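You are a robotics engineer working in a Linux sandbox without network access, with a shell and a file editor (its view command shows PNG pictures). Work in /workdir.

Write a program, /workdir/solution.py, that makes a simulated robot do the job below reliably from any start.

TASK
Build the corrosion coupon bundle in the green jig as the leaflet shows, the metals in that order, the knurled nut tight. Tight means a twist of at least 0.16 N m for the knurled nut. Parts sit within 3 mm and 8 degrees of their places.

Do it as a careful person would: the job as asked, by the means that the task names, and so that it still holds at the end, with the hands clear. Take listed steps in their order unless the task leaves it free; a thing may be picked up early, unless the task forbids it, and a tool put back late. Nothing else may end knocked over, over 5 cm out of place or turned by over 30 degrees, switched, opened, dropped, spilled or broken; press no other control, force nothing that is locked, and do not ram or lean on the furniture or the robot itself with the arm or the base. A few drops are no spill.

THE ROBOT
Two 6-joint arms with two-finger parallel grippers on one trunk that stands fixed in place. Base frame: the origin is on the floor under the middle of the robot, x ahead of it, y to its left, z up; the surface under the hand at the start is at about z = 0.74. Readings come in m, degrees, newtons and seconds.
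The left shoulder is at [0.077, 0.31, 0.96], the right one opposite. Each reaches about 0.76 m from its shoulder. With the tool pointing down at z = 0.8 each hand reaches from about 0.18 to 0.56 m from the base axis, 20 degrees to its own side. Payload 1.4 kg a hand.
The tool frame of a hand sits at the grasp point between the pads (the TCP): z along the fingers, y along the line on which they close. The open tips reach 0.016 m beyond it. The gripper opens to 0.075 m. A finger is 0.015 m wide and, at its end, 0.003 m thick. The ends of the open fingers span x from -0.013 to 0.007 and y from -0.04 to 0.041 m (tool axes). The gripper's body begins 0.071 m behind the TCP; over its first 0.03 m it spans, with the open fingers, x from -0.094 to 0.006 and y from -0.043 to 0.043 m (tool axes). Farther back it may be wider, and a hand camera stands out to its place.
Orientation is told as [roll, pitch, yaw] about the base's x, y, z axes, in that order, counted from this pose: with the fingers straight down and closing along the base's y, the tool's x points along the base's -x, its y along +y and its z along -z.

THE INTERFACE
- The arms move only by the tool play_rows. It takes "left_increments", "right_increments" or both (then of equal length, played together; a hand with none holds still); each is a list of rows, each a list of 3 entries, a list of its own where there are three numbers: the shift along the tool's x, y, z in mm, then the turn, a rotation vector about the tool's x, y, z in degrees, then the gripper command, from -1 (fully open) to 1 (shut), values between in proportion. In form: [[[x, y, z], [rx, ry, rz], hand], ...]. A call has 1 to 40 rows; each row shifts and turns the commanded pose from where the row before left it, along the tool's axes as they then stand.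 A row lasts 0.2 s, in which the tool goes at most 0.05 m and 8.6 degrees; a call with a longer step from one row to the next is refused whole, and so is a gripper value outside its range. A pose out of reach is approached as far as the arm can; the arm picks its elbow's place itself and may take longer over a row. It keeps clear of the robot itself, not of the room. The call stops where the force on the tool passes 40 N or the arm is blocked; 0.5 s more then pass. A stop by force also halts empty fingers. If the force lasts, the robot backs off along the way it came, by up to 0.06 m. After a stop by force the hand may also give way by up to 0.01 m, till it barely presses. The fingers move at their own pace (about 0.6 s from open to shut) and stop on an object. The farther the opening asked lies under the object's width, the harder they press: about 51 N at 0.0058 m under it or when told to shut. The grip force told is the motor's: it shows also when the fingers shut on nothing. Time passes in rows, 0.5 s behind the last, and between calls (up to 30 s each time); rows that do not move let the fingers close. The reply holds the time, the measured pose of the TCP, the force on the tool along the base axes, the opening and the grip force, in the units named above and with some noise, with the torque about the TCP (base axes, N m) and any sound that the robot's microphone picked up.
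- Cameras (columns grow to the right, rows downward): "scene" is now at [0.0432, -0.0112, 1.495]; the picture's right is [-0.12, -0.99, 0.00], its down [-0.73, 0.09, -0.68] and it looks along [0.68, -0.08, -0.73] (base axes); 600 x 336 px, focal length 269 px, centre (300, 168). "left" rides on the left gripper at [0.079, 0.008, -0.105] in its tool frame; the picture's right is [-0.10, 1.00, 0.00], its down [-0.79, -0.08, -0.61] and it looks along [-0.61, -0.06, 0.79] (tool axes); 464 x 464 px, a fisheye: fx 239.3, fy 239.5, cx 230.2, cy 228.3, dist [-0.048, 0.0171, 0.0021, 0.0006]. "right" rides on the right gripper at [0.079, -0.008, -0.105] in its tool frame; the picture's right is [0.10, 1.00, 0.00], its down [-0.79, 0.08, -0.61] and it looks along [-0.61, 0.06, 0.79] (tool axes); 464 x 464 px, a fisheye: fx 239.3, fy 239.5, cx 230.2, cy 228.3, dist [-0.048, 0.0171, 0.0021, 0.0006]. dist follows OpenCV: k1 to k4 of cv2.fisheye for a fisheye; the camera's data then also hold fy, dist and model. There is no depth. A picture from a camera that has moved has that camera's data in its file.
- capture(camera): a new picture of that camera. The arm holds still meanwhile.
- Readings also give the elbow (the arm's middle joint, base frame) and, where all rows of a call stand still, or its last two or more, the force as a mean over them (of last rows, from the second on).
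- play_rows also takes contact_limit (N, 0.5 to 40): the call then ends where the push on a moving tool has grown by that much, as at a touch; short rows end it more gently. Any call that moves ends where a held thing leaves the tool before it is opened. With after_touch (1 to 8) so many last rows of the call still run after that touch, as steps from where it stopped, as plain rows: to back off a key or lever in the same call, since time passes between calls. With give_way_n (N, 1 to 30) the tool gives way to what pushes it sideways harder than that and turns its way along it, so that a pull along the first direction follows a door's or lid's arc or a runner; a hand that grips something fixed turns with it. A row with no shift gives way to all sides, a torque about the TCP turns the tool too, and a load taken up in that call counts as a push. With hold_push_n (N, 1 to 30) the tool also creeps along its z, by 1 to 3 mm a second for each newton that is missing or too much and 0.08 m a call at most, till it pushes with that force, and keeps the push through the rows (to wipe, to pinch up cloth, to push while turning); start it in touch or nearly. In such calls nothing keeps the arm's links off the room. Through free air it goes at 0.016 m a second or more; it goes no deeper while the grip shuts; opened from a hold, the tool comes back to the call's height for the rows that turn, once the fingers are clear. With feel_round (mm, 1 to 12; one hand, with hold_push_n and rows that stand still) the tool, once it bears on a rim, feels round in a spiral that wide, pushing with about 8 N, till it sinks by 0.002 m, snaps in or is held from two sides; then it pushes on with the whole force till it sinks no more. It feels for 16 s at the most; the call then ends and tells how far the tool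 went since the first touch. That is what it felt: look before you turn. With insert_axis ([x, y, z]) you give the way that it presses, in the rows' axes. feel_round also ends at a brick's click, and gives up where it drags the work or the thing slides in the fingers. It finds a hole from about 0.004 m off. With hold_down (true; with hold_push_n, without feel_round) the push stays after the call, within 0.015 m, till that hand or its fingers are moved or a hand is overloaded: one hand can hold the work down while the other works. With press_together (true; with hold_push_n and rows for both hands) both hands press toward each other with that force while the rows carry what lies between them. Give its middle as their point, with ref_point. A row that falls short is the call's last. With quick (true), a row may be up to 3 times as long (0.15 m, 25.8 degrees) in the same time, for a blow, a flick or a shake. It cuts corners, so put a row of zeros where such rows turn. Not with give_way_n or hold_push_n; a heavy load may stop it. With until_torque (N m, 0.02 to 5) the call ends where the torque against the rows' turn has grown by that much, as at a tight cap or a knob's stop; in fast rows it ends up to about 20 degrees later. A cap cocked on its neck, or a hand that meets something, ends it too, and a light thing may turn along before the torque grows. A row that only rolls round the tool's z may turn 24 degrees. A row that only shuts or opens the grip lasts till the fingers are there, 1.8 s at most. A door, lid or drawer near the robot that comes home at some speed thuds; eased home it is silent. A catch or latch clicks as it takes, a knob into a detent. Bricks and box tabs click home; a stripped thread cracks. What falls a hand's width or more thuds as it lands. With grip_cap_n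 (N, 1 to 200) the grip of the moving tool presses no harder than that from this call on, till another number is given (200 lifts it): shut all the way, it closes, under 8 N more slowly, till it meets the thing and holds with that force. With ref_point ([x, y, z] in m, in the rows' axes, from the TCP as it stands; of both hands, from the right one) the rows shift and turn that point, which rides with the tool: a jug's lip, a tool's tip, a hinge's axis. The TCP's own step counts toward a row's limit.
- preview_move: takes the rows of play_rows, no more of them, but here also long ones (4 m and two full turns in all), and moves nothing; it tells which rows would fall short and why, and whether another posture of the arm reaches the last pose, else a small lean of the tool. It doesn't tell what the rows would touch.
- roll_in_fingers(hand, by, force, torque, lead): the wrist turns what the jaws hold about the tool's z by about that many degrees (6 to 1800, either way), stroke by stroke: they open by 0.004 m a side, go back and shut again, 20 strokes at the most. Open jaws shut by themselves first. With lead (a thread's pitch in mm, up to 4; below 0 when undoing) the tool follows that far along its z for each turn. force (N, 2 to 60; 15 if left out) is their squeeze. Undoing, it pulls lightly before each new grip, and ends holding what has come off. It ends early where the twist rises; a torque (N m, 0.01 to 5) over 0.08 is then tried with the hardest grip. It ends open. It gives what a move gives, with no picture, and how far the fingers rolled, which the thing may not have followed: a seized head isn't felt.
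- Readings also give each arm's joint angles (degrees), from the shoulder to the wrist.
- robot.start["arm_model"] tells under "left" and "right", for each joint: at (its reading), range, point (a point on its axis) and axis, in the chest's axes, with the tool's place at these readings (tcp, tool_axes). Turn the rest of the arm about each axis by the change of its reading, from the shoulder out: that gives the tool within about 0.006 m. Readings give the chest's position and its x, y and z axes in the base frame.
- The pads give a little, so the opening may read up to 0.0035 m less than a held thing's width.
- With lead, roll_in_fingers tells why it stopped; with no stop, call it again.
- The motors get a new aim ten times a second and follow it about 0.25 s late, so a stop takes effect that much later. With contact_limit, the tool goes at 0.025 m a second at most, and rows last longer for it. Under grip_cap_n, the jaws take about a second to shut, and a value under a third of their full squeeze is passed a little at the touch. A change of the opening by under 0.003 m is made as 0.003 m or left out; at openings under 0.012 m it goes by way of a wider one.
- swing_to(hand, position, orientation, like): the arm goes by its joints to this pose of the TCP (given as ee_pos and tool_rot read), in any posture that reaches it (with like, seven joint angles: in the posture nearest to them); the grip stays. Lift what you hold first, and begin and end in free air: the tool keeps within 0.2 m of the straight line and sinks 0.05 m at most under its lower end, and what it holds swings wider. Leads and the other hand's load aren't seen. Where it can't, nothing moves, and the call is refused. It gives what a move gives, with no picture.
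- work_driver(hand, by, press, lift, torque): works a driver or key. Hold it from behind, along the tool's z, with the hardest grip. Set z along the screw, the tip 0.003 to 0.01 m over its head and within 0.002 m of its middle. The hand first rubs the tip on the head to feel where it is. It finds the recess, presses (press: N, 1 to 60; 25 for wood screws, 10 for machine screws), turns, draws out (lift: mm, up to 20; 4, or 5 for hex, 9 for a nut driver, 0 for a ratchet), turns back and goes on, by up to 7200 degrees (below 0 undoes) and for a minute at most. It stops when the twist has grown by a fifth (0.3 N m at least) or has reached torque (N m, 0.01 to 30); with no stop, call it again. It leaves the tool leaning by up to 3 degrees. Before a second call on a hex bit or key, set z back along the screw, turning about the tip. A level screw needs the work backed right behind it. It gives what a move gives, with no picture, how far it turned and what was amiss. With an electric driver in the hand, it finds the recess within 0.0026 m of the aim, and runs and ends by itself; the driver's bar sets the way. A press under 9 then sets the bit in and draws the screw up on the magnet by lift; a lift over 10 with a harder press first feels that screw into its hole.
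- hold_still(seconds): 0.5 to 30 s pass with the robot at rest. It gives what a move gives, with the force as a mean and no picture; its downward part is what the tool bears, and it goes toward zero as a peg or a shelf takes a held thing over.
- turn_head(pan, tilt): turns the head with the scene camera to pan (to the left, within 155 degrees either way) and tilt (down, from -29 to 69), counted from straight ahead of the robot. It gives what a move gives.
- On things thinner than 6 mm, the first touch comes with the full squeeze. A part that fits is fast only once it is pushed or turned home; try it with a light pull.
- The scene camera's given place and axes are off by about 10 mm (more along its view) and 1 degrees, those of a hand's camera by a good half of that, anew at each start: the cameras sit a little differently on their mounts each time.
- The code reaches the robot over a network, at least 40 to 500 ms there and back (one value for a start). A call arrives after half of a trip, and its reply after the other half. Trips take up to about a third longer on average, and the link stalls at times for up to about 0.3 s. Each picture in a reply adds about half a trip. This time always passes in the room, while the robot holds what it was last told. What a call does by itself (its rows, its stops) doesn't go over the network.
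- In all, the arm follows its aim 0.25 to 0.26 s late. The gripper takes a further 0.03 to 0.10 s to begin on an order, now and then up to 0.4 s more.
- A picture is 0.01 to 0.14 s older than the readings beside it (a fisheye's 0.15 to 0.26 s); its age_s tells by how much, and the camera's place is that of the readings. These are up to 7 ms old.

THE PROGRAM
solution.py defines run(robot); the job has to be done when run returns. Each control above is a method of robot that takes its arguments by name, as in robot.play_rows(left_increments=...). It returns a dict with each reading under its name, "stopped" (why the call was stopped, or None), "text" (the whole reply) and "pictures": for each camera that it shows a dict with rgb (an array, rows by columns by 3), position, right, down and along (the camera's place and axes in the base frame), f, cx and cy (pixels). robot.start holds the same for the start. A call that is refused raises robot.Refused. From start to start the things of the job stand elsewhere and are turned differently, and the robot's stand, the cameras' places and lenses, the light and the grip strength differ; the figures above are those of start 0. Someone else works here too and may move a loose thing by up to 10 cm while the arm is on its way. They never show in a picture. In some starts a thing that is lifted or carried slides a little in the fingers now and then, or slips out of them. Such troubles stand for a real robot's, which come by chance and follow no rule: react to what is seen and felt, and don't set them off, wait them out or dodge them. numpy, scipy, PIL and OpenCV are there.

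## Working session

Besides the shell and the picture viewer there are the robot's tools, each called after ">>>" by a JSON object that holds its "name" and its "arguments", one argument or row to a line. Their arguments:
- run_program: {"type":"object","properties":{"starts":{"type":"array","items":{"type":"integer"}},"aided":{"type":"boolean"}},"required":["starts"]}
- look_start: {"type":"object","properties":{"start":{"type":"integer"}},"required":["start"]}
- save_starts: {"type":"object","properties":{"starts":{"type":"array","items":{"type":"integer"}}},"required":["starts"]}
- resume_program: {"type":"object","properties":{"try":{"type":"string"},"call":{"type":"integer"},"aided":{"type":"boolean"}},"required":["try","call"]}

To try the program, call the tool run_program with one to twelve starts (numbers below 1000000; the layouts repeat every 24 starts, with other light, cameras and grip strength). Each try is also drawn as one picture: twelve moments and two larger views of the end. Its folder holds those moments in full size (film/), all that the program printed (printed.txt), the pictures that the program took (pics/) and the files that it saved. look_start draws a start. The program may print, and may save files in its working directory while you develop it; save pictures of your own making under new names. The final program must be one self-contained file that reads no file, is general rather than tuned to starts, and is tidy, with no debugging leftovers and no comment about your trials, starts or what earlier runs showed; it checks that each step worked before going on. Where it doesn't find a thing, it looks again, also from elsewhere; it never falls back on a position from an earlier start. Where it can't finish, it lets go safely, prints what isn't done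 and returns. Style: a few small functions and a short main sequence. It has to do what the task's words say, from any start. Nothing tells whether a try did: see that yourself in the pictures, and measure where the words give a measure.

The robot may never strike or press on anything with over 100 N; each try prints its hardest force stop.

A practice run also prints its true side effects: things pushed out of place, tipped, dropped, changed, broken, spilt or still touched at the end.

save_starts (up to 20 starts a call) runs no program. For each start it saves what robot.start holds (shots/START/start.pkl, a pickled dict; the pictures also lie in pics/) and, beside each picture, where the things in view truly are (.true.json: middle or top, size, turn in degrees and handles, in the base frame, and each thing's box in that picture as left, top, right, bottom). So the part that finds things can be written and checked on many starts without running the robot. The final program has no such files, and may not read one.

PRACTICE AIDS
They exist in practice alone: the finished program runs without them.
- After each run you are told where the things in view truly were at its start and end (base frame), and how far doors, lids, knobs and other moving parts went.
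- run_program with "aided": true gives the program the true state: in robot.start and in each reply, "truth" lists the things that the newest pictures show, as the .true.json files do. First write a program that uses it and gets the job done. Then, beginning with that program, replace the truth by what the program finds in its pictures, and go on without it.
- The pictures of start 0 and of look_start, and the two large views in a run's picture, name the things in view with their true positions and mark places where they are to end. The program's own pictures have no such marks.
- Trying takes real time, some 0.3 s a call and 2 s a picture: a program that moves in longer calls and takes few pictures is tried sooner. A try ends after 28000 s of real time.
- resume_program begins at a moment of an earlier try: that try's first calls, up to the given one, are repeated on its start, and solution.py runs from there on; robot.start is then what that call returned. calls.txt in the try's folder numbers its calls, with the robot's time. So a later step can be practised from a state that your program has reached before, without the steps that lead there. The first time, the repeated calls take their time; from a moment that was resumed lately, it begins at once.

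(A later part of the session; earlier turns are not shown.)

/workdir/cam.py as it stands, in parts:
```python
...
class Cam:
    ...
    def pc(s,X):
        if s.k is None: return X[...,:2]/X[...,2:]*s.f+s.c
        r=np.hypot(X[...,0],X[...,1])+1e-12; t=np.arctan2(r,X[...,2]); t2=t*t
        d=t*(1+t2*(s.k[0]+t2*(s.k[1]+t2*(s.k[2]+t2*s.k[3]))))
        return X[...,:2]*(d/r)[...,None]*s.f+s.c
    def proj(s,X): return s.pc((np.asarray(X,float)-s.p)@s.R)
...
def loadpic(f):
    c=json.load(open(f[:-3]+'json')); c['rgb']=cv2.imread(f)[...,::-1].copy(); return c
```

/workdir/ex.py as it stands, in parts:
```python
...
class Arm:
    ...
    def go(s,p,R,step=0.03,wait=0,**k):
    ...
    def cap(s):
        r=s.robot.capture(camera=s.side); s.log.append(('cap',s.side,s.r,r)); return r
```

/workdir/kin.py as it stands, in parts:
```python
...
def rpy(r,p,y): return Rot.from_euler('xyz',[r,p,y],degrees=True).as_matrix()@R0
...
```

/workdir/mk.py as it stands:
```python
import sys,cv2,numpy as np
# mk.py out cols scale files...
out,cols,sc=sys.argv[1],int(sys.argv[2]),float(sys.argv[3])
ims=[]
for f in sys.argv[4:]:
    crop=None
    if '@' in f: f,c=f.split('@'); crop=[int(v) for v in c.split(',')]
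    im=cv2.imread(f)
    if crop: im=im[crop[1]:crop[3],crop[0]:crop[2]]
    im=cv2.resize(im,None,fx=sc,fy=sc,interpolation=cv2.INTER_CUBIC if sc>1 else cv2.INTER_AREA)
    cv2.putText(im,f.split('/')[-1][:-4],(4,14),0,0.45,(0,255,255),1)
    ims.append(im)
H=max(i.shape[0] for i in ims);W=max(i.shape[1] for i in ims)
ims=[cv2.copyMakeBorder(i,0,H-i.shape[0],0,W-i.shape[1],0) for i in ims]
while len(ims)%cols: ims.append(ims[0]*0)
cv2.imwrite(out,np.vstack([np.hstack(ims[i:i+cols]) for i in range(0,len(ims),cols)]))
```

```bash
cd /workdir; cat > ba.py <<'E'
from cam import *
import glob,sys
from scipy.optimize import least_squares
from scipy.ndimage import gaussian_filter1d
from scipy.sparse import lil_matrix
np.set_printoptions(suppress=True,precision=3,linewidth=170)
P0=dict(jx=40,jy=55,jh=20,px=16,py=-20,pr=2.5,hexr=7.8,rx0=-46,rx1=46,l0=87,l1=383,r0=-279,r1=-92,rh=12,L=25.4,W=12.7,pz=27,ox=6,yl=119,yr=-185,hr=3.5,rodr=3,rody=-125,rodx=6)
names=list(P0)
O=np.array([0.505,-0.05,0.74])
def model(P,cp):
    cp=(cp-O)*1000
    X=[];T=[];G=[]
    def line(a,b,n,g):
        a=np.array(a,float);b=np.array(b,float);t=(np.arange(n)+.5)/n*.9+.05
        X.append(a+t[:,None]*(b-a));T.append(np.tile((b-a)/np.linalg.norm(b-a),(n,1)));G.extend([g]*n)
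    def poly(c,z,n,g):
        for i in range(len(c)): line([*c[i],z],[*c[(i+1)%len(c)],z],n[i%len(n)],g)
    def rect(x0,x1,y0,y1):return [(x0,y0),(x1,y0),(x1,y1),(x0,y1)]
    def cyl(x,y,r,z0,z1,n,g):
        d=np.array([x,y])-cp[:2];d/=np.linalg.norm(d);s=np.array([-d[1],d[0]])
        for k in(-1,1):line([*(np.array([x,y])+k*r*s),z0],[*(np.array([x,y])+k*r*s),z1],n,g)
    def circ(x,y,z,r,n,g):
        a=np.arange(n)*2*np.pi/n
        X.append(np.c_[x+r*np.cos(a),y+r*np.sin(a),np.full(n,z)]);T.append(np.c_[-np.sin(a),np.cos(a),0*a]);G.extend([g]*n)
    poly(rect(-P['jx'],P['jx'],-P['jy'],P['jy']),P['jh'],[16,20],'jig')
    if cp[1]<-70: line([-P['jx'],-P['jy'],0],[P['jx'],-P['jy'],0],12,'jigb')
    if cp[1]>70: line([-P['jx'],P['jy'],0],[P['jx'],P['jy'],0],12,'jigb')
    poly([(P['hexr']*np.cos(a),P['hexr']*np.sin(a)) for a in np.arange(6)*np.pi/3],P['jh'],[3],'hex')
    for k in(-1,1): cyl(k*P['px'],P['py'],P['pr'],25,84,10,'pin')
    cyl(P['rodx'],P['rody'],P['rodr'],18,75,10,'rod')
    poly(rect(P['rx0'],P['rx1'],P['l0'],P['l1']),P['rh'],[14,40],'rackl')
    poly(rect(P['rx0'],P['rx1'],P['r0'],P['r1']),P['rh'],[14,30],'rackr')
    for y in [P['yl']+58*i for i in range(5)]+[P['yr'],P['yr']-58]:
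        poly(rect(P['ox']-P['L'],P['ox']+P['L'],y-P['W'],y+P['W']),P['pz'],[10,5],'plate')
        circ(P['ox'],y,P['pz'],P['hr'],8,'hole')
    return np.vstack(X)/1000+O,np.vstack(T),np.array(G)
def normals(c,X,T):
    u=c.proj(X);t=c.proj(X+T*1e-4)-u;t/=np.linalg.norm(t,axis=1)[:,None]
    return u,np.c_[-t[:,1],t[:,0]]
def visible(c,u):
    ok=(np.hypot(*(u-c.c).T)<245)&(u>6).all(1)&(u<457).all(1)
    ui=np.clip(u.astype(int),0,463)
    return ok&~c.mask[ui[:,1],ui[:,0]]
def measure(c,u,n,r):
    s=np.arange(-r-2,r+2.01,.5);t=np.c_[n[:,1],-n[:,0]]
    prof=0
    for k in(-1,0,1):
        pts=(u+k*t)[:,None]+s[None,:,None]*n[:,None]
        prof=prof+np.stack([map_coordinates(c.rgb[...,i].astype(float),[pts[...,1],pts[...,0]],order=1,mode='nearest') for i in range(3)],-1)/3
    g=np.linalg.norm(gaussian_filter1d(prof,1.2,axis=1,order=1),axis=2)*2
    w=g*np.exp(-.5*(s/r)**2); w[:,:4]=0;w[:,-4:]=0
    pk=np.zeros_like(g,bool);pk[:,1:-1]=(g[:,1:-1]>=g[:,2:])&(g[:,1:-1]>g[:,:-2]);w*=pk
    i=np.clip(w.argmax(1),1,len(s)-2);k=np.arange(len(u))
    a,b,d=g[k,i-1],g[k,i],g[k,i+1]
    return s[i]+.25*(a-d)/np.minimum(a-2*b+d,-1e-6),w[k,i]
def setpose(c,x): c.p=c.p0+x[:3]/1000; c.R=Rot.from_rotvec(np.radians(x[3:])).as_matrix()@c.R0
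def coarse(c,P):
    g=cv2.GaussianBlur(c.rgb.astype(np.float32),(0,0),1.0)
    gx=cv2.Sobel(g,cv2.CV_32F,1,0);gy=cv2.Sobel(g,cv2.CV_32F,0,1)
    maps=[]
    for a in np.arange(8)*np.pi/8:
        m=np.linalg.norm(gx*np.cos(a)+gy*np.sin(a),axis=2)-np.linalg.norm(-gx*np.sin(a)+gy*np.cos(a),axis=2)
        m=np.clip(m,0,80)*~c.mask; maps.append(cv2.GaussianBlur(cv2.dilate(m,np.ones((3,3))),(0,0),2))
    maps=np.array(maps)
    X,T,G=model(P,c.p);u,n=normals(c,X,T);ok=visible(c,u);X=X[ok];b=np.round(np.arctan2(n[ok,1],n[ok,0])/(np.pi/8)).astype(int)%8
    rng=np.random.default_rng(0);mu=np.zeros(6);sd=np.array([6,6,6,3,3,3.]);C=np.diag(sd**2)
    for it in range(10):
        xs=rng.multivariate_normal(mu,C,2000 if it==0 else 500);R=Rot.from_rotvec(np.radians(xs[:,3:])).as_matrix()@c.R0
        uu=np.clip(c.pc((X[None]-(c.p0+xs[:,:3]/1000)[:,None])@R).round().astype(int),0,463)
        sc=maps[b[None],uu[...,1],uu[...,0]].mean(1)
        e=xs[np.argsort(-sc)[:25]];mu=e[:5].mean(0);C=np.cov(e.T)*1.3+np.diag(sd**2)*.002
    return mu
def fit(c,P,x,rs=(6,4,3,2,2)):
    for r in rs:
        setpose(c,x);X,T,G=model(P,c.p);u,n=normals(c,X,T);ok=visible(c,u);X,u,n=X[ok],u[ok],n[ok]
        d,w=measure(c,u,n,r);k=w>2.5;m=u+d[:,None]*n
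        def f(x):
            setpose(c,x);return ((c.proj(X[k])-m[k])*n[k]).sum(1)
        x=least_squares(f,x,loss='cauchy',f_scale=r/5).x
    setpose(c,x);return x
def fingermask(files):
    m=np.median([cv2.imread(f).max(2) for f in files],0)<60
    m[:185]&=False
    return cv2.dilate(m.astype(np.uint8),np.ones((7,7)))>0
if __name__=='__main__':
    cams=[]
    for side in['left','right']:
        fs=[f for f in sorted(glob.glob(f'runs/00[45]_start0/pics/*_{side}.png')) if '000_' not in f]
        mask=fingermask(fs)
        if side=='left': fs=[f for f in fs if '004_start' in f and f[-12:-9] in('002','004','009','012')]
        for f in fs:
            c=Cam(loadpic(f));c.mask=mask;c.p0,c.R0=c.p.copy(),c.R.copy();c.name=f
            c.x=fit(c,P0,coarse(c,P0));print(f,c.x);cams.append(c)
    pv=np.array([P0[k] for k in names],float)
    for it,r in enumerate([3,2,2,1.5]):
        P=dict(zip(names,pv))
        for c in cams:
            setpose(c,c.x);c.cp=c.p.copy();X,T,G=model(P,c.cp);u,n=normals(c,X,T);d,w=measure(c,u,n,r)
            c.k_=visible(c,u)&(w>2.5)&(np.linalg.norm(X-c.p,axis=1)<.3);c.m=(u+d[:,None]*n)[c.k_];c.n=n[c.k_];c.G=G[c.k_]
        def f(v):
            P=dict(zip(names,v));out=[]
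            for i,c in enumerate(cams):
                setpose(c,v[len(names)+6*i:][:6]);out.append(((c.proj(model(P,c.cp)[0][c.k_])-c.m)*c.n).sum(1))
            return np.concatenate(out+[[(P['jh']-20)*10]])
        S=lil_matrix((sum(len(c.m) for c in cams)+1,len(names)+6*len(cams)));S[:,:len(names)]=1;o=0
        for i,c in enumerate(cams): S[o:o+len(c.m),len(names)+6*i:len(names)+6*i+6]=1;o+=len(c.m)
        res=least_squares(f,np.concatenate([pv]+[c.x for c in cams]),loss='cauchy',f_scale=.3,jac_sparsity=S,max_nfev=15,diff_step=None,x_scale='jac')
        pv=res.x[:len(names)]
        for i,c in enumerate(cams): c.x=res.x[len(names)+6*i:][:6]
        print({k:round(float(v),2) for k,v in zip(names,pv)},np.median(np.abs(res.fun)))
    P=dict(zip(names,pv));ims=[]
    for c in cams:
        setpose(c,c.x);print(c.name,c.x,len(c.m))
        im=cv2.resize(c.rgb[...,::-1],None,fx=2,fy=2)
        for p in c.proj(model(P,c.cp)[0][c.k_]): cv2.circle(im,tuple(int(v) for v in (p*2+.5)*16),12,(0,0,255),-1,cv2.LINE_AA,4)
        ims.append(im[:600])
    cv2.imwrite('v/a.png',np.vstack([np.hstack([ims[i] for i in r]) for r in[(3,7),(10,11),(13,15)]]))
    pickle.dump([(c.name,c.p,c.R) for c in cams],open('ba.pkl','wb'))
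E
time python3 ba.py
```

```text
runs/004_start0/pics/002_left.png [ 2.151 -1.149  0.632  0.509  0.496 -0.556]
runs/004_start0/pics/004_left.png [-0.726  0.695  0.343  0.592  2.833 -0.06 ]
runs/004_start0/pics/009_left.png [ 2.263  0.295 -0.996  0.709  0.56  -0.224]
runs/004_start0/pics/012_left.png [ 0.525  0.787  0.544  0.745  1.361 -0.237]
runs/004_start0/pics/017_right.png [ 5.911  1.704  3.317  1.356 -4.661 -2.745]
runs/004_start0/pics/019_right.png [-2.135  0.812 -2.513  1.176 -2.259 -2.585]
runs/004_start0/pics/021_right.png [-2.671  0.912 -4.486  1.097 -2.225 -2.895]
runs/004_start0/pics/023_right.png [-20.694  -5.61  -15.405   0.579   3.673  -2.759]
runs/004_start0/pics/026_right.png [-3.069  2.958 -3.11   1.355 -1.987 -3.352]
runs/004_start0/pics/029_right.png [-8.977 -0.503 -3.303  1.702 -1.571 -4.21 ]
runs/005_start0/pics/022_right.png [-0.238  1.821  1.074  2.036 -1.421 -2.769]
runs/005_start0/pics/024_right.png [ 1.933  3.463  1.121  2.481 -1.346 -2.222]
runs/005_start0/pics/027_right.png [ 3.017  5.486  2.866  2.168 -0.327 -2.515]
runs/005_start0/pics/029_right.png [-2.387  2.315  0.483  2.281 -1.099 -2.691]
runs/005_start0/pics/032_right.png [-4.783  0.585  0.664  1.449 -0.386 -2.906]
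runs/005_start0/pics/034_right.png [-5.2    2.784  0.554  1.049  0.04  -2.114]
runs/005_start0/pics/036_right.png [-4.733  1.599 -2.004  1.69  -0.158 -2.572]
{'jx': 39.88, 'jy': 54.91, 'jh': 19.95, 'px': 16.02, 'py': -20.52, 'pr': 2.48, 'hexr': 7.83, 'rx0': -45.92, 'rx1': 46.15, 'l0': 88.24, 'l1': 382.4, 'r0': -278.2, 'r1': -92.88, 'rh': 12.52, 'L': 25.54, 'W': 12.75, 'pz': 26.81, 'ox': 5.73, 'yl': 118.98, 'yr': -185.16, 'hr': 2.66, 'rodr': 3.01, 'rody': -124.88, 'rodx': 6.08} 0.20985685039445096
{'jx': 39.87, 'jy': 54.93, 'jh': 19.84, 'px': 16.01, 'py': -20.59, 'pr': 2.49, 'hexr': 7.83, 'rx0': -45.88, 'rx1': 45.91, 'l0': 89.62, 'l1': 381.95, 'r0': -277.83, 'r1': -93.04, 'rh': 12.95, 'L': 25.54, 'W': 12.73, 'pz': 26.72, 'ox': 5.77, 'yl': 119.01, 'yr': -185.18, 'hr': 2.63, 'rodr': 2.99, 'rody': -124.86, 'rodx': 6.13} 0.18117113189035303
{'jx': 39.88, 'jy': 54.94, 'jh': 19.76, 'px': 16.01, 'py': -20.63, 'pr': 2.49, 'hexr': 7.84, 'rx0': -45.87, 'rx1': 45.74, 'l0': 89.29, 'l1': 381.54, 'r0': -277.54, 'r1': -93.14, 'rh': 13.27, 'L': 25.53, 'W': 12.72, 'pz': 26.7, 'ox': 5.78, 'yl': 119.02, 'yr': -185.15, 'hr': 2.57, 'rodr': 3.0, 'rody': -124.86, 'rodx': 6.14} 0.17189523960449904
{'jx': 39.87, 'jy': 54.95, 'jh': 19.71, 'px': 16.0, 'py': -20.65, 'pr': 2.5, 'hexr': 7.84, 'rx0': -45.86, 'rx1': 45.65, 'l0': 89.18, 'l1': 381.37, 'r0': -277.38, 'r1': -93.17, 'rh': 13.38, 'L': 25.52, 'W': 12.71, 'pz': 26.71, 'ox': 5.75, 'yl': 119.01, 'yr': -185.11, 'hr': 2.63, 'rodr': 2.99, 'rody': -124.85, 'rodx': 6.13} 0.1626392688737651
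runs/004_start0/pics/002_left.png [ 2.151 -1.149  0.632  0.509  0.496 -0.556] 0
runs/004_start0/pics/004_left.png [-0.87   0.807  0.358  0.64   2.743 -0.135] 243
runs/004_start0/pics/009_left.png [ 2.325  0.378 -1.541  0.72   0.469 -0.315] 337
runs/004_start0/pics/012_left.png [ 0.578  0.799  0.121  0.792  1.239 -0.326] 328
runs/004_start0/pics/017_right.png [ 6.009  1.711  2.668  1.325 -4.697 -2.608] 237
runs/004_start0/pics/019_right.png [-1.89   0.703 -3.015  1.192 -2.285 -2.532] 317
runs/004_start0/pics/021_right.png [-2.432  0.714 -4.977  1.124 -2.254 -2.852] 325
runs/004_start0/pics/023_right.png [-20.46   -5.596 -15.85    0.546   3.599  -2.729] 354
runs/004_start0/pics/026_right.png [-3.117  2.878 -3.545  1.361 -2.004 -3.364] 270
runs/004_start0/pics/029_right.png [-9.015 -0.722 -3.374  1.725 -1.553 -4.251] 260
runs/005_start0/pics/022_right.png [ 0.035  1.758  0.47   2.021 -1.51  -2.693] 315
runs/005_start0/pics/024_right.png [ 2.036  3.193  0.6    2.501 -1.449 -2.187] 335
runs/005_start0/pics/027_right.png [ 2.923  4.726  2.17   2.317 -0.48  -2.374] 265
runs/005_start0/pics/029_right.png [-2.282  1.783  0.334  2.322 -1.058 -2.702] 220
runs/005_start0/pics/032_right.png [-4.766  0.442  0.152  1.514 -0.399 -2.842] 216
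runs/005_start0/pics/034_right.png [-5.112  2.382  0.314  1.084  0.074 -2.071] 225
runs/005_start0/pics/036_right.png [-4.705  1.453 -2.242  1.699 -0.136 -2.573] 197
real	0m35.840s
user	0m35.360s
sys	0m0.588s
```

View /workdir/v/a.png

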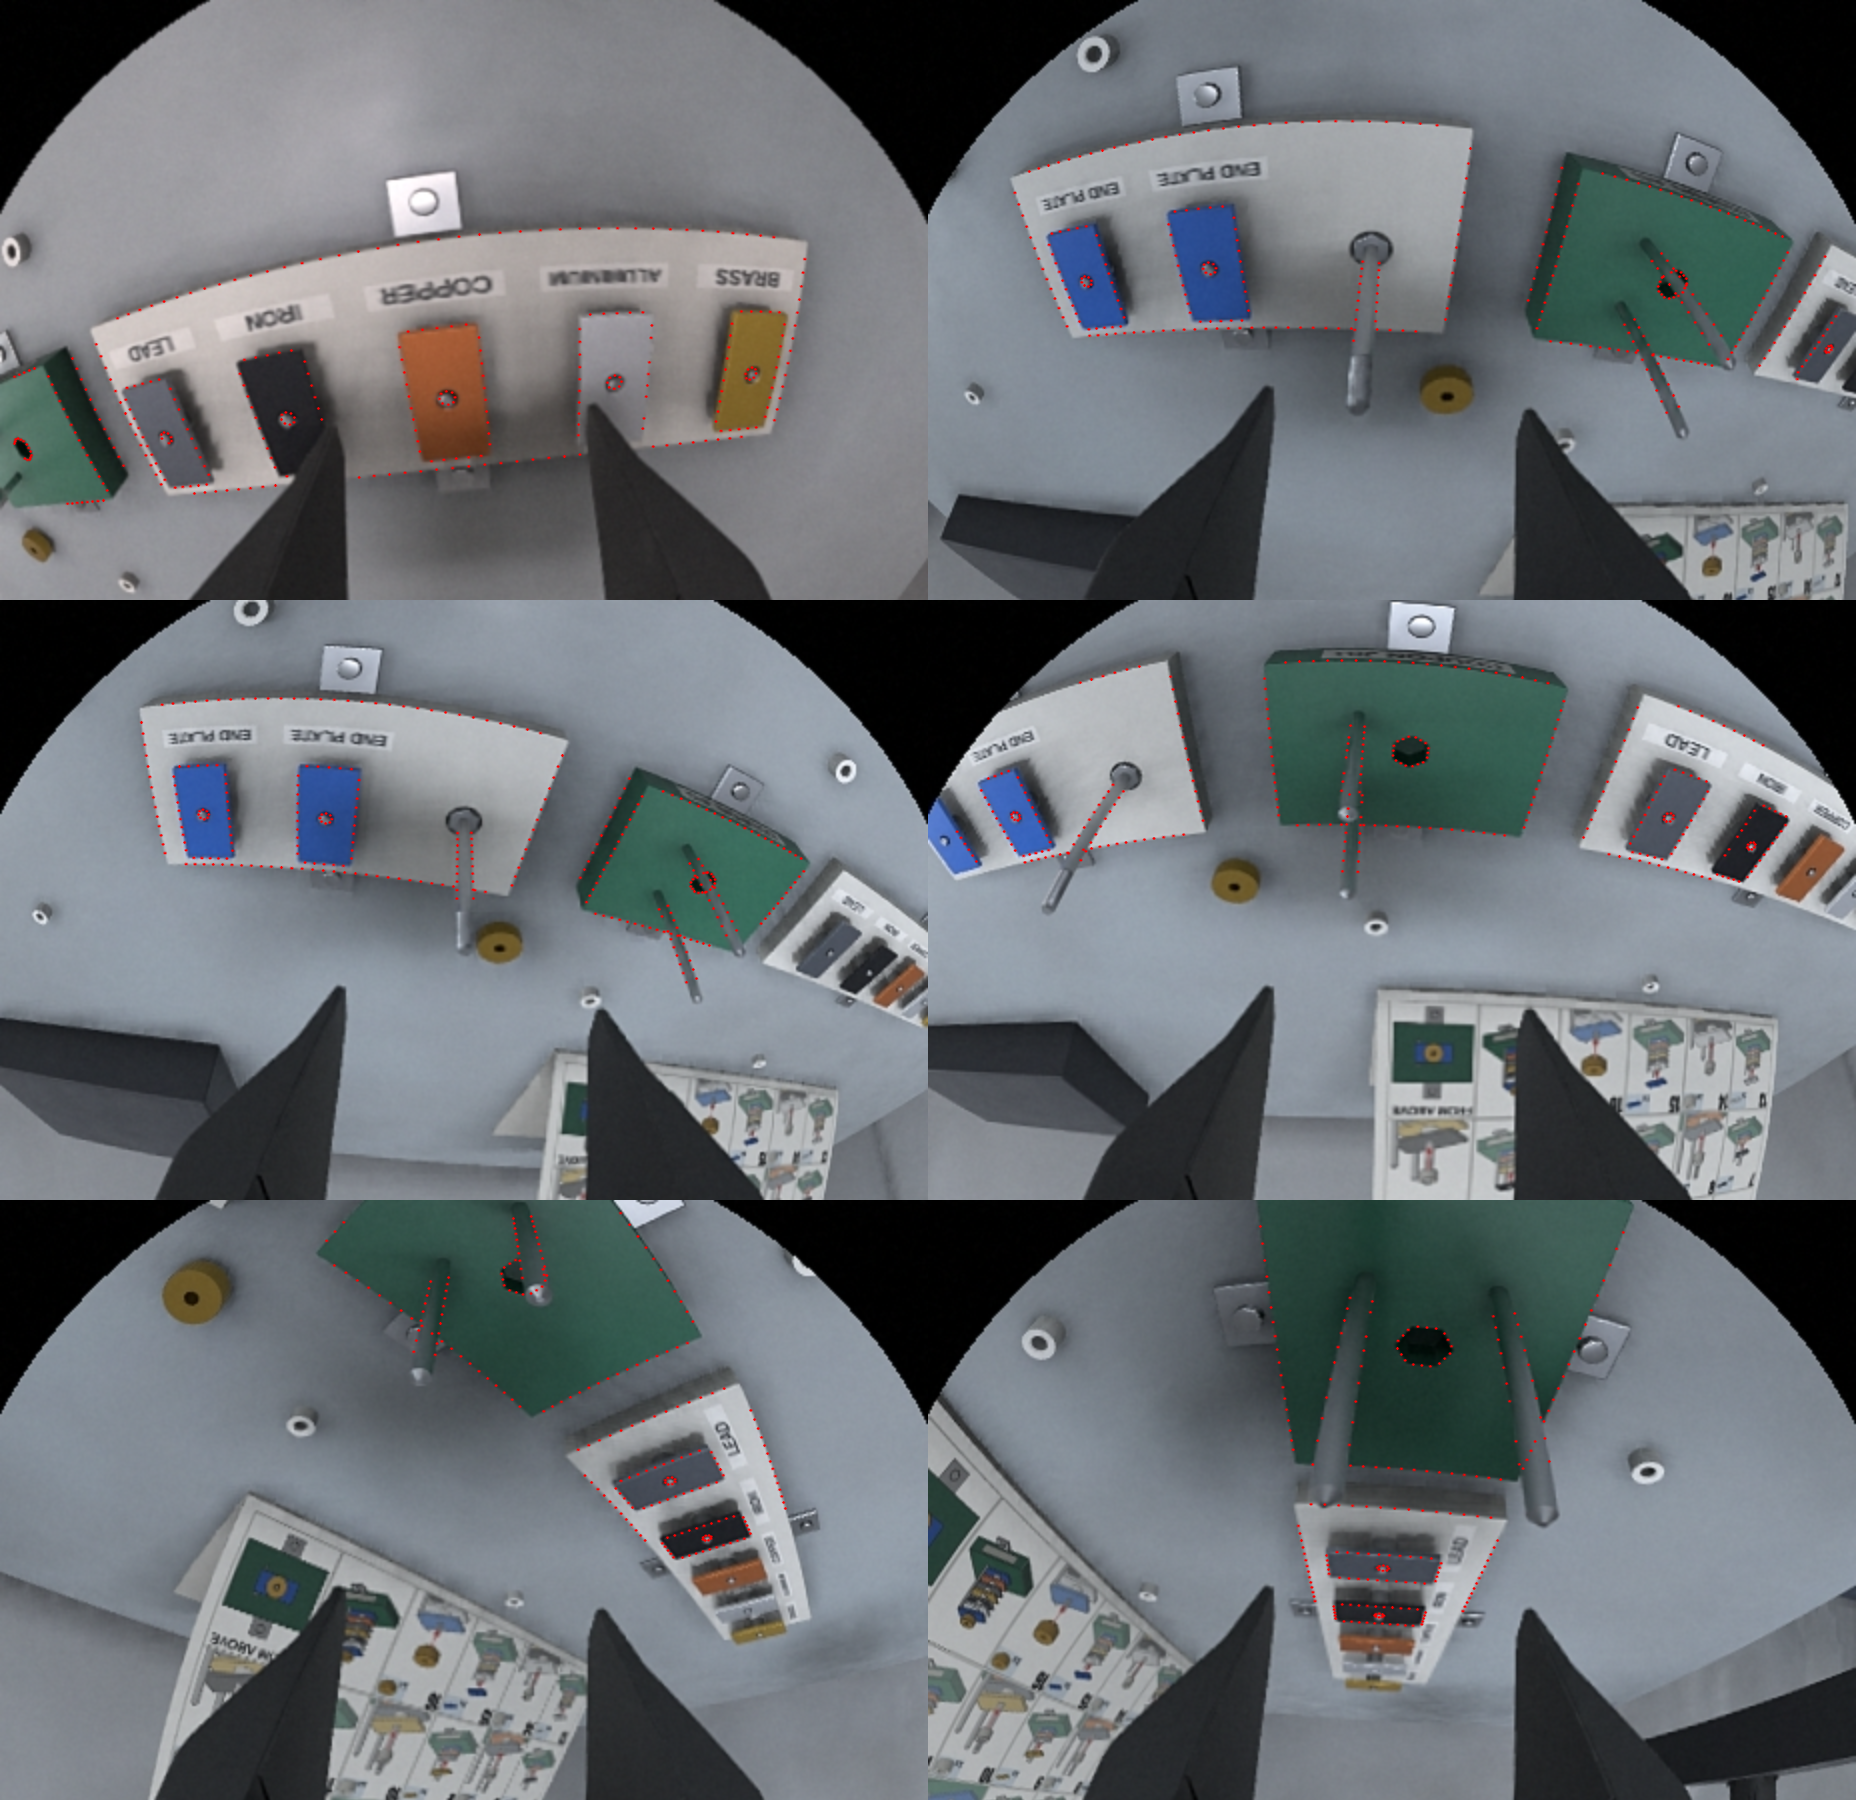

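```bash
cd /workdir; cat > solution.py <<'E'
import sys; sys.path.insert(0,'/workdir')
from ex import *
def run(robot):
    log=[('start',robot.start)]
    L,Rr=Arm(robot,'left',log),Arm(robot,'right',log)
    # finger side view
    Rr.go([0.40,-0.02,0.93],rpy(0,0,0),wait=2)
    L.go([0.40,0.25,0.98],rpy(0,-40,-90))
    L.go([0.45,0.09,0.98],rpy(0,-45,-90),wait=2); L.cap()
    Rr.g=1; Rr.go([0.40,-0.02,0.93],rpy(0,0,0),wait=5); L.cap(); Rr.cap()
    Rr.go([0.40,-0.02,0.93],rpy(0,0,80),wait=5); L.cap()
    Rr.g=0;Rr.go([0.40,-0.02,0.93],rpy(0,0,80),wait=5); L.cap(); Rr.cap()
    L.go([0.40,0.3,1.0],rpy(0,-20,-40))
    c=np.array([0.505,-0.05,0.875]);R=rpy(0,-25,30)
    Rr.go(c,R); Rr.cap(); Rr.cap()
    for ax in range(3):
        e=np.eye(3)[ax]*.001
        for d in [2,4,6,8,10,8,6,4,2,0,-2,-4,-2,0]:
            Rr.go(c+d*e,R,wait=1); Rr.cap()
    pickle.dump(log,open('log.pkl','wb'))
E
```

```text
(no output)
```

>>> {"name": "run_program", "arguments": {
  "starts": [0]
}}

```text
start 0: the program ran to its end; ended at 90 s after 100 calls; force stops 0; side effects: none; picture: runs/006_start0/film.png
truly, at the start (base frame, m): tie rod middle [0.511, -0.175, 0.79], turned -90.0 degrees; end plate middle [0.511, -0.235, 0.766], turned 0.0 degrees; copper coupon middle [0.511, 0.185, 0.766], turned 0.0 degrees; spacer middle [0.444, -0.38, 0.744], turned -129.0 degrees; lead coupon middle [0.511, 0.069, 0.766], turned 0.0 degrees; spacer middle [0.42, -0.276, 0.744], turned -74.0 degrees; brass coupon middle [0.511, 0.301, 0.766], turned 0.0 degrees; iron coupon middle [0.511, 0.127, 0.766], turned 0.0 degrees; spacer middle [0.409, -0.002, 0.744], turned -167.0 degrees; aluminium coupon middle [0.511, 0.243, 0.766], turned 0.0 degrees; end plate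 middle [0.511, -0.293, 0.766], turned 0.0 degrees; knurled nut middle [0.591, -0.136, 0.746], turned -152.0 degrees
truly, at the end (base frame, m): tie rod middle [0.511, -0.175, 0.79], turned -90.0 degrees; end plate middle [0.511, -0.235, 0.766], turned 0.0 degrees; copper coupon middle [0.511, 0.185, 0.766], turned 0.0 degrees; spacer middle [0.444, -0.38, 0.744], turned -129.0 degrees; lead coupon middle [0.511, 0.069, 0.766], turned 0.0 degrees; spacer middle [0.42, -0.276, 0.744], turned -74.0 degrees; brass coupon middle [0.511, 0.301, 0.766], turned 0.0 degrees; spacer middle [0.676, 0.159, 0.744], turned -156.0 degrees; iron coupon middle [0.511, 0.127, 0.766], turned 0.0 degrees; spacer middle [0.409, -0.002, 0.744], turned -167.0 degrees; aluminium coupon middle [0.511, 0.243, 0.766], turned 0.0 degrees; spacer middle [0.632, -0.058, 0.744], turned 57.0 degrees; end plate middle [0.511, -0.293, 0.766], turned 0.0 degrees; knurled nut middle [0.591, -0.136, 0.746], turned -152.0 degrees
3  23.3  99.5  50.6 114.   74.9] None w 0.0379
right t 70.0 cmd [ 0.505 -0.05   0.879] err [-106.4  -77.1   -1.1] dq [  2.01 -19.51  29.69   8.42  24.3   75.64] F [-2.8, -2.8, -1.3] q [ 31.3  23.3  99.4  50.9 114.   75. ] None w 0.0379
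right t 71.5 cmd [ 0.505 -0.05   0.881] err [-106.6  -77.3   -1.5] dq [  2.01 -19.43  29.62   8.51  24.3   75.54] F [-1.7, -1.5, -1.5] q [ 31.3  23.3  99.   51.4 114.   74.9] None w 0.0379
right t 73.1 cmd [ 0.505 -0.05   0.883] err [-106.7  -77.5   -2.3] dq [  2.01 -19.46  29.75   8.41  24.3   75.54] F [-0.6, -1.1, -1.6] q [ 31.3  23.2  98.8  51.7 114.   74.9] None w 0.0379
right t 74.6 cmd [ 0.505 -0.05   0.885] err [-107.3  -77.7   -3.1] dq [  2.11 -19.48  29.89   8.5   24.3   75.54] F [0.4, 0.4, -1.8] q [ 31.4  23.1  98.6  52.2 114.   74.9] None w 0.0379
right t 76.3 cmd [ 0.505 -0.05   0.883] err [-107.7  -77.9   -1.4] dq [  2.11 -19.56  29.65   8.91  24.3   75.64] F [3.8, 3.0, -0.4] q [ 31.4  23.1  98.7  52.2 114.   75. ] None w 0.0379
right t 77.9 cmd [ 0.505 -0.05   0.881] err [-108.9  -79.    -0.6] dq [  2.01 -19.63  29.52   9.31  24.3   75.54] F [3.9, 2.6, -0.4] q [ 31.3  23.1  98.9  52.2 114.   74.9] None w 0.0379
right t 79.7 cmd [ 0.505 -0.05   0.879] err [-108.1  -79.1    0.3] dq [  2.01 -19.61  29.49   9.32  24.3   75.54] F [2.0, 0.7, 1.0] q [ 31.3  23.2  99.2  51.8 114.   74.9] None w 0.0379
right t 81.3 cmd [ 0.505 -0.05   0.877] err [-107.7  -78.8    0.7] dq [  2.01 -19.69  29.47   9.12  24.3   75.54] F [-0.1, 1.2, 0.7] q [ 31.3  23.2  99.5  51.2 114.   74.9] None w 0.0379
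right t 82.8 cmd [ 0.505 -0.05   0.875] err [-107.7  -78.4    2. ] dq [  2.01 -19.77  29.26   9.32  24.3   75.64] F [-0.9, -0.1, 1.2] q [ 31.3  23.2  99.6  51.  114.   75. ] None w 0.0379
right t 84.3 cmd [ 0.505 -0.05   0.873] err [-107.4  -78.8    1.2] dq [  2.01 -19.56  29.35   9.12  24.3   75.64] F [-0.5, -1.4, 1.1] q [ 31.3  23.5 100.   50.4 114.   75. ] None w 0.0379
right t 85.9 cmd [ 0.505 -0.05   0.871] err [-107.5  -79.3    1.4] dq [  1.91 -19.65  29.35   9.11  24.3   75.64] F [0.0, 0.2, 2.3] q [ 31.2  23.5 100.3  50.  114.   75. ] None w 0.0379
right t 87.4 cmd [ 0.505 -0.05   0.873] err [-1.072e+02 -7.850e+01 -1.000e-01] dq [  2.01 -19.56  29.55   8.72  24.3   75.64] F [-2.4, -0.8, -0.8] q [ 31.3  23.5 100.2  50.  114.   75. ] None w 0.0379
right t 88.9 cmd [ 0.505 -0.05   0.875] err [-106.5  -77.4   -0.2] dq [  2.01 -19.47  29.46   8.52  24.3   75.64] F [-2.6, -1.7, -0.8] q [ 31.3  23.5  99.8  50.2 114.   75. ] None w 0.0379
```

```bash
cd /workdir; P=$(ls -d runs/*|tail -1); cut -c1-170 $P/printed.txt; python3 mk.py v/a.png 3 1.4 $(ls $P/pics/*left.png | sed -n '2,5p') $(ls $P/pics/*right.png | sed -n '2,3p')
```

```text
right t 4.4 cmd [ 0.4  -0.02  0.93] err [0.1 1.5 1.1] dq [ 0.09 -0.29  0.16 -0.36 -0.3  -0.51] F [-7.1, -4.8, -2.4] q [36.2 51.5 41.4 86.6 89.7 35.6] None w 0.075
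left t 8.1 cmd [0.4  0.25 0.98] err [-0.2  3.1 -0.6] dq [ 0.01 -0.52  0.48 -0.84  1.08  1.71] F [-3.8, -0.5, -1.2] q [ -3.9  15.5  89.2  77.7  51.2 -93.4] None w 0.075
left t 10.4 cmd [0.45 0.09 0.98] err [-0.7  3.7 -2.3] dq [-0.16 -0.04  0.35  0.39  0.59 -1.01] F [-5.0, 0.5, -1.3] q [ 17.4  25.9  77.7  60.3  48.2 -66.9] None w 0.075
right t 13.2 cmd [ 0.4  -0.02  0.93] err [-0.6  1.5  0.9] dq [ 0.09 -0.19  0.16 -0.26 -0.2  -0.31] F [-3.1, -2.1, -1.3] q [36.2 51.6 41.4 86.7 89.8 35.8] None w 0.0
right t 15.1 cmd [ 0.4  -0.02  0.93] err [0.7 2.2 1.3] dq [-6.43  1.42 -3.03  1.22 -0.2  69.17] F [-6.2, -5.5, -2.2] q [36.5 53.  38.6 88.  89.8 32.1] None w 0.0
right t 17.6 cmd [ 0.4  -0.02  0.93] err [-0.1  1.6  0.5] dq [-6.43  1.32 -2.53  1.12 -0.2  68.97] F [0.7, 1.0, 0.8] q [36.5 52.9 39.1 87.9 89.8 31.9] None w 0.0379
left t 20.8 cmd [0.4 0.3 1. ] err [ 3.6 -3.  -1.5] dq [ 0.16  0.02  0.36 -1.1  -0.94 -0.9 ] F [4.2, 0.2, 0.7] q [ -1.6   8.2  91.1  64.8  75.9 -40.9] None w 0.075
right t 23.2 cmd [ 0.505 -0.05   0.875] err [-111.5  -78.5   -1.8] dq [  1.91 -19.17  29.26   9.62  23.4   73.94] F [3.6, 3.0, -1.3] q [ 31.2  23.8  99.6  51.3 113.1  73.
right t 25.1 cmd [ 0.507 -0.05   0.875] err [-110.   -80.2   -1.3] dq [  1.83 -19.82  30.24   8.69  24.15  75.25] F [3.8, 2.7, -0.6] q [ 31.   23.6  99.8  50.7 113.8  74.
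right t 26.6 cmd [ 0.509 -0.05   0.875] err [-111.7  -82.2   -1. ] dq [  1.74 -20.48  31.33   8.26  24.2   75.35] F [2.5, 1.2, -1.4] q [ 30.8  23.4 100.1  50.6 113.8  74.
right t 28.2 cmd [ 0.511 -0.05   0.875] err [-112.9  -83.6   -0.9] dq [  1.56 -21.04  32.23   7.82  24.24  75.36] F [4.0, 2.3, -1.0] q [ 30.5  23.3 100.2  50.5 113.8  74.
right t 29.8 cmd [ 0.513 -0.05   0.875] err [-115.   -86.    -0.4] dq [  1.37 -21.81  33.44   7.27  24.39  75.26] F [3.2, 2.9, -0.7] q [ 30.2  23.  100.6  50.3 113.9  74.
right t 31.4 cmd [ 0.515 -0.05   0.875] err [-1.158e+02 -8.800e+01  1.000e-01] dq [  1.18 -22.38  34.26   6.82  24.44  74.96] F [1.9, 3.1, 0.3] q [ 29.9  22.9 100.6  50.2
right t 32.9 cmd [ 0.513 -0.05   0.875] err [-1.144e+02 -8.690e+01 -1.000e-01] dq [  1.27 -21.91  33.44   7.17  24.39  74.86] F [1.6, 1.9, 0.5] q [ 30.1  22.9 100.6  50.2
right t 34.5 cmd [ 0.511 -0.05   0.875] err [-113.1  -84.9    0. ] dq [  1.46 -21.34  32.53   7.52  24.34  74.86] F [-2.0, -2.5, -0.7] q [ 30.4  23.  100.5  50.2 113.9  7
right t 36.1 cmd [ 0.509 -0.05   0.875] err [-111.   -82.5    0.9] dq [  1.64 -20.88  31.53   7.86  24.3   74.75] F [-2.1, -1.7, -0.1] q [ 30.7  23.  100.3  50.2 113.9  7
right t 37.7 cmd [ 0.507 -0.05   0.875] err [-108.3  -81.     1.2] dq [  1.73 -20.32  30.54   8.19  24.25  74.85] F [-3.4, -3.5, -1.1] q [ 30.9  23.1 100.1  50.2 113.9  7
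right t 39.2 cmd [ 0.505 -0.05   0.875] err [-107.1  -78.2    0.6] dq [  2.01 -19.77  29.56   8.62  24.2   75.14] F [-3.4, -3.0, -1.7] q [ 31.3  23.2  99.9  50.3 113.9  7
right t 40.7 cmd [ 0.503 -0.05   0.875] err [-1.052e+02 -7.610e+01  1.000e-01] dq [  2.09 -19.03  28.59   8.94  24.15  75.34] F [-4.2, -3.8, -0.6] q [ 31.5  23.5  99.7  5
right t 42.2 cmd [ 0.501 -0.05   0.875] err [-103.3  -74.1    0.2] dq [  2.27 -18.39  27.44   9.55  24.1   75.53] F [-3.5, -2.7, -1.0] q [ 31.8  23.7  99.3  50.6 113.9  7
right t 43.8 cmd [ 0.503 -0.05   0.875] err [-104.7  -74.8    0.4] dq [  2.29 -18.83  28.19   9.24  24.15  75.64] F [-3.0, -2.2, -1.3] q [ 31.7  23.7  99.3  50.6 113.9  7
right t 45.3 cmd [ 0.505 -0.05   0.875] err [-106.6  -77.     0. ] dq [  2.11 -19.27  29.16   8.92  24.2   75.74] F [1.8, 2.3, 0.4] q [ 31.4  23.7  99.5  50.6 113.9  75.1
right t 46.9 cmd [ 0.505 -0.048  0.875] err [-106.3  -79.3   -0.2] dq [  1.8  -19.53  29.59   8.74  24.11  75.56] F [-3.8, -1.6, -0.9] q [ 31.3  23.7  99.5  50.6 113.9  7
right t 48.4 cmd [ 0.505 -0.046  0.875] err [-103.1  -79.7    0.8] dq [  1.59 -19.38  29.24   8.55  24.02  75.37] F [-3.4, -2.2, -0.1] q [ 31.3  24.1  98.7  50.6 113.9  7
right t 50.0 cmd [ 0.505 -0.044  0.875] err [-101.1  -81.2    0.3] dq [  1.29 -19.24  29.18   8.46  23.94  75.18] F [-4.6, -2.9, -0.5] q [ 31.2  24.5  98.2  50.7 113.9  7
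right t 51.5 cmd [ 0.505 -0.042  0.875] err [-98.2 -82.6   0.3] dq [  0.98 -19.    28.94   8.37  23.85  74.9 ] F [-3.0, -2.7, -0.3] q [ 31.1  25.   97.5  50.8 113.9  75. 
right t 53.1 cmd [ 0.505 -0.04   0.875] err [-96.  -84.1   1. ] dq [  0.68 -18.97  28.8    8.37  23.76  74.61] F [-4.3, -2.1, -0.1] q [ 31.   25.3  96.9  51.  113.9  74.9
right t 54.6 cmd [ 0.505 -0.042  0.875] err [-97.9 -82.7  -0.2] dq [  0.88 -18.8   28.74   8.57  23.85  74.8 ] F [2.6, 1.2, 0.7] q [ 31.   25.2  97.3  51.  113.9  74.9] N
right t 56.1 cmd [ 0.505 -0.044  0.875] err [-100.9  -82.3   -2.2] dq [  1.09 -18.64  28.88   8.66  23.94  74.98] F [4.2, 2.3, -0.7] q [ 31.   25.1  97.9  50.9 113.9  74.
right t 57.6 cmd [ 0.505 -0.046  0.875] err [-102.8  -81.3   -1.7] dq [  1.39 -18.88  28.94   8.85  24.02  75.17] F [4.3, 2.8, 0.1] q [ 31.1  24.6  98.4  50.9 113.9  74.9
right t 59.2 cmd [ 0.505 -0.048  0.875] err [-104.5  -79.5   -1.2] dq [  1.7  -18.93  28.99   9.04  24.11  75.36] F [4.3, 2.4, -0.9] q [ 31.2  24.3  98.9  50.9 113.9  74.
right t 60.7 cmd [ 0.505 -0.05   0.875] err [-107.1  -78.5   -1.3] dq [  2.01 -19.17  29.16   9.22  24.2   75.54] F [4.8, 3.1, -0.8] q [ 31.3  23.8  99.5  50.9 113.9  74.
right t 62.3 cmd [ 0.505 -0.052  0.875] err [-109.1  -77.5   -1.9] dq [  2.22 -19.12  29.23   9.2   24.29  75.83] F [4.1, 2.4, -0.5] q [ 31.3  23.6 100.   50.7 113.9  75.
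right t 63.8 cmd [ 0.505 -0.054  0.875] err [-111.7  -75.8   -2.1] dq [  2.53 -19.28  29.51   9.17  24.37  76.02] F [4.6, 2.0, -0.8] q [ 31.4  23.2 100.7  50.5 113.9  75.
right t 65.3 cmd [ 0.505 -0.052  0.875] err [-109.8  -77.5   -1.2] dq [  2.22 -19.52  29.53   9.    24.39  75.83] F [-3.2, -0.6, -1.4] q [ 31.3  23.2 100.3  50.5 114.   7
right t 66.9 cmd [ 0.505 -0.05   0.875] err [-1.081e+02 -7.860e+01 -1.000e-01] dq [  2.01 -19.67  29.66   8.92  24.3   75.64] F [-3.6, -2.7, 0.1] q [ 31.3  23.3 100.   50
right t 68.4 cmd [ 0.505 -0.05   0.877] err [-106.1  -77.7    0. ] dq [  2.01 -19.59  29.47   8.52  24.3   75.54] F [-4.1, -2.1, -0.8] q [ 31.3  23.3  99.5  50.6 114.   7
right t 70.0 cmd [ 0.505 -0.05   0.879] err [-106.4  -77.1   -1.1] dq [  2.01 -19.51  29.69   8.42  24.3   75.64] F [-2.8, -2.8, -1.3] q [ 31.3  23.3  99.4  50.9 114.   7
right t 71.5 cmd [ 0.505 -0.05   0.881] err [-106.6  -77.3   -1.5] dq [  2.01 -19.43  29.62   8.51  24.3   75.54] F [-1.7, -1.5, -1.5] q [ 31.3  23.3  99.   51.4 114.   7
right t 73.1 cmd [ 0.505 -0.05   0.883] err [-106.7  -77.5   -2.3] dq [  2.01 -19.46  29.75   8.41  24.3   75.54] F [-0.6, -1.1, -1.6] q [ 31.3  23.2  98.8  51.7 114.   7
right t 74.6 cmd [ 0.505 -0.05   0.885] err [-107.3  -77.7   -3.1] dq [  2.11 -19.48  29.89   8.5   24.3   75.54] F [0.4, 0.4, -1.8] q [ 31.4  23.1  98.6  52.2 114.   74.
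right t 76.3 cmd [ 0.505 -0.05   0.883] err [-107.7  -77.9   -1.4] dq [  2.11 -19.56  29.65   8.91  24.3   75.64] F [3.8, 3.0, -0.4] q [ 31.4  23.1  98.7  52.2 114.   75.
right t 77.9 cmd [ 0.505 -0.05   0.881] err [-108.9  -79.    -0.6] dq [  2.01 -19.63  29.52   9.31  24.3   75.54] F [3.9, 2.6, -0.4] q [ 31.3  23.1  98.9  52.2 114.   74.
right t 79.7 cmd [ 0.505 -0.05   0.879] err [-108.1  -79.1    0.3] dq [  2.01 -19.61  29.49   9.32  24.3   75.54] F [2.0, 0.7, 1.0] q [ 31.3  23.2  99.2  51.8 114.   74.9
right t 81.3 cmd [ 0.505 -0.05   0.877] err [-107.7  -78.8    0.7] dq [  2.01 -19.69  29.47   9.12  24.3   75.54] F [-0.1, 1.2, 0.7] q [ 31.3  23.2  99.5  51.2 114.   74.
right t 82.8 cmd [ 0.505 -0.05   0.875] err [-107.7  -78.4    2. ] dq [  2.01 -19.77  29.26   9.32  24.3   75.64] F [-0.9, -0.1, 1.2] q [ 31.3  23.2  99.6  51.  114.   75
right t 84.3 cmd [ 0.505 -0.05   0.873] err [-107.4  -78.8    1.2] dq [  2.01 -19.56  29.35   9.12  24.3   75.64] F [-0.5, -1.4, 1.1] q [ 31.3  23.5 100.   50.4 114.   75
right t 85.9 cmd [ 0.505 -0.05   0.871] err [-107.5  -79.3    1.4] dq [  1.91 -19.65  29.35   9.11  24.3   75.64] F [0.0, 0.2, 2.3] q [ 31.2  23.5 100.3  50.  114.   75. 
right t 87.4 cmd [ 0.505 -0.05   0.873] err [-1.072e+02 -7.850e+01 -1.000e-01] dq [  2.01 -19.56  29.55   8.72  24.3   75.64] F [-2.4, -0.8, -0.8] q [ 31.3  23.5 100.2  5
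right t 88.9 cmd [ 0.505 -0.05   0.875] err [-106.5  -77.4   -0.2] dq [  2.01 -19.47  29.46   8.52  24.3   75.64] F [-2.6, -1.7, -0.8] q [ 31.3  23.5  99.8  50.2 114.   7
```

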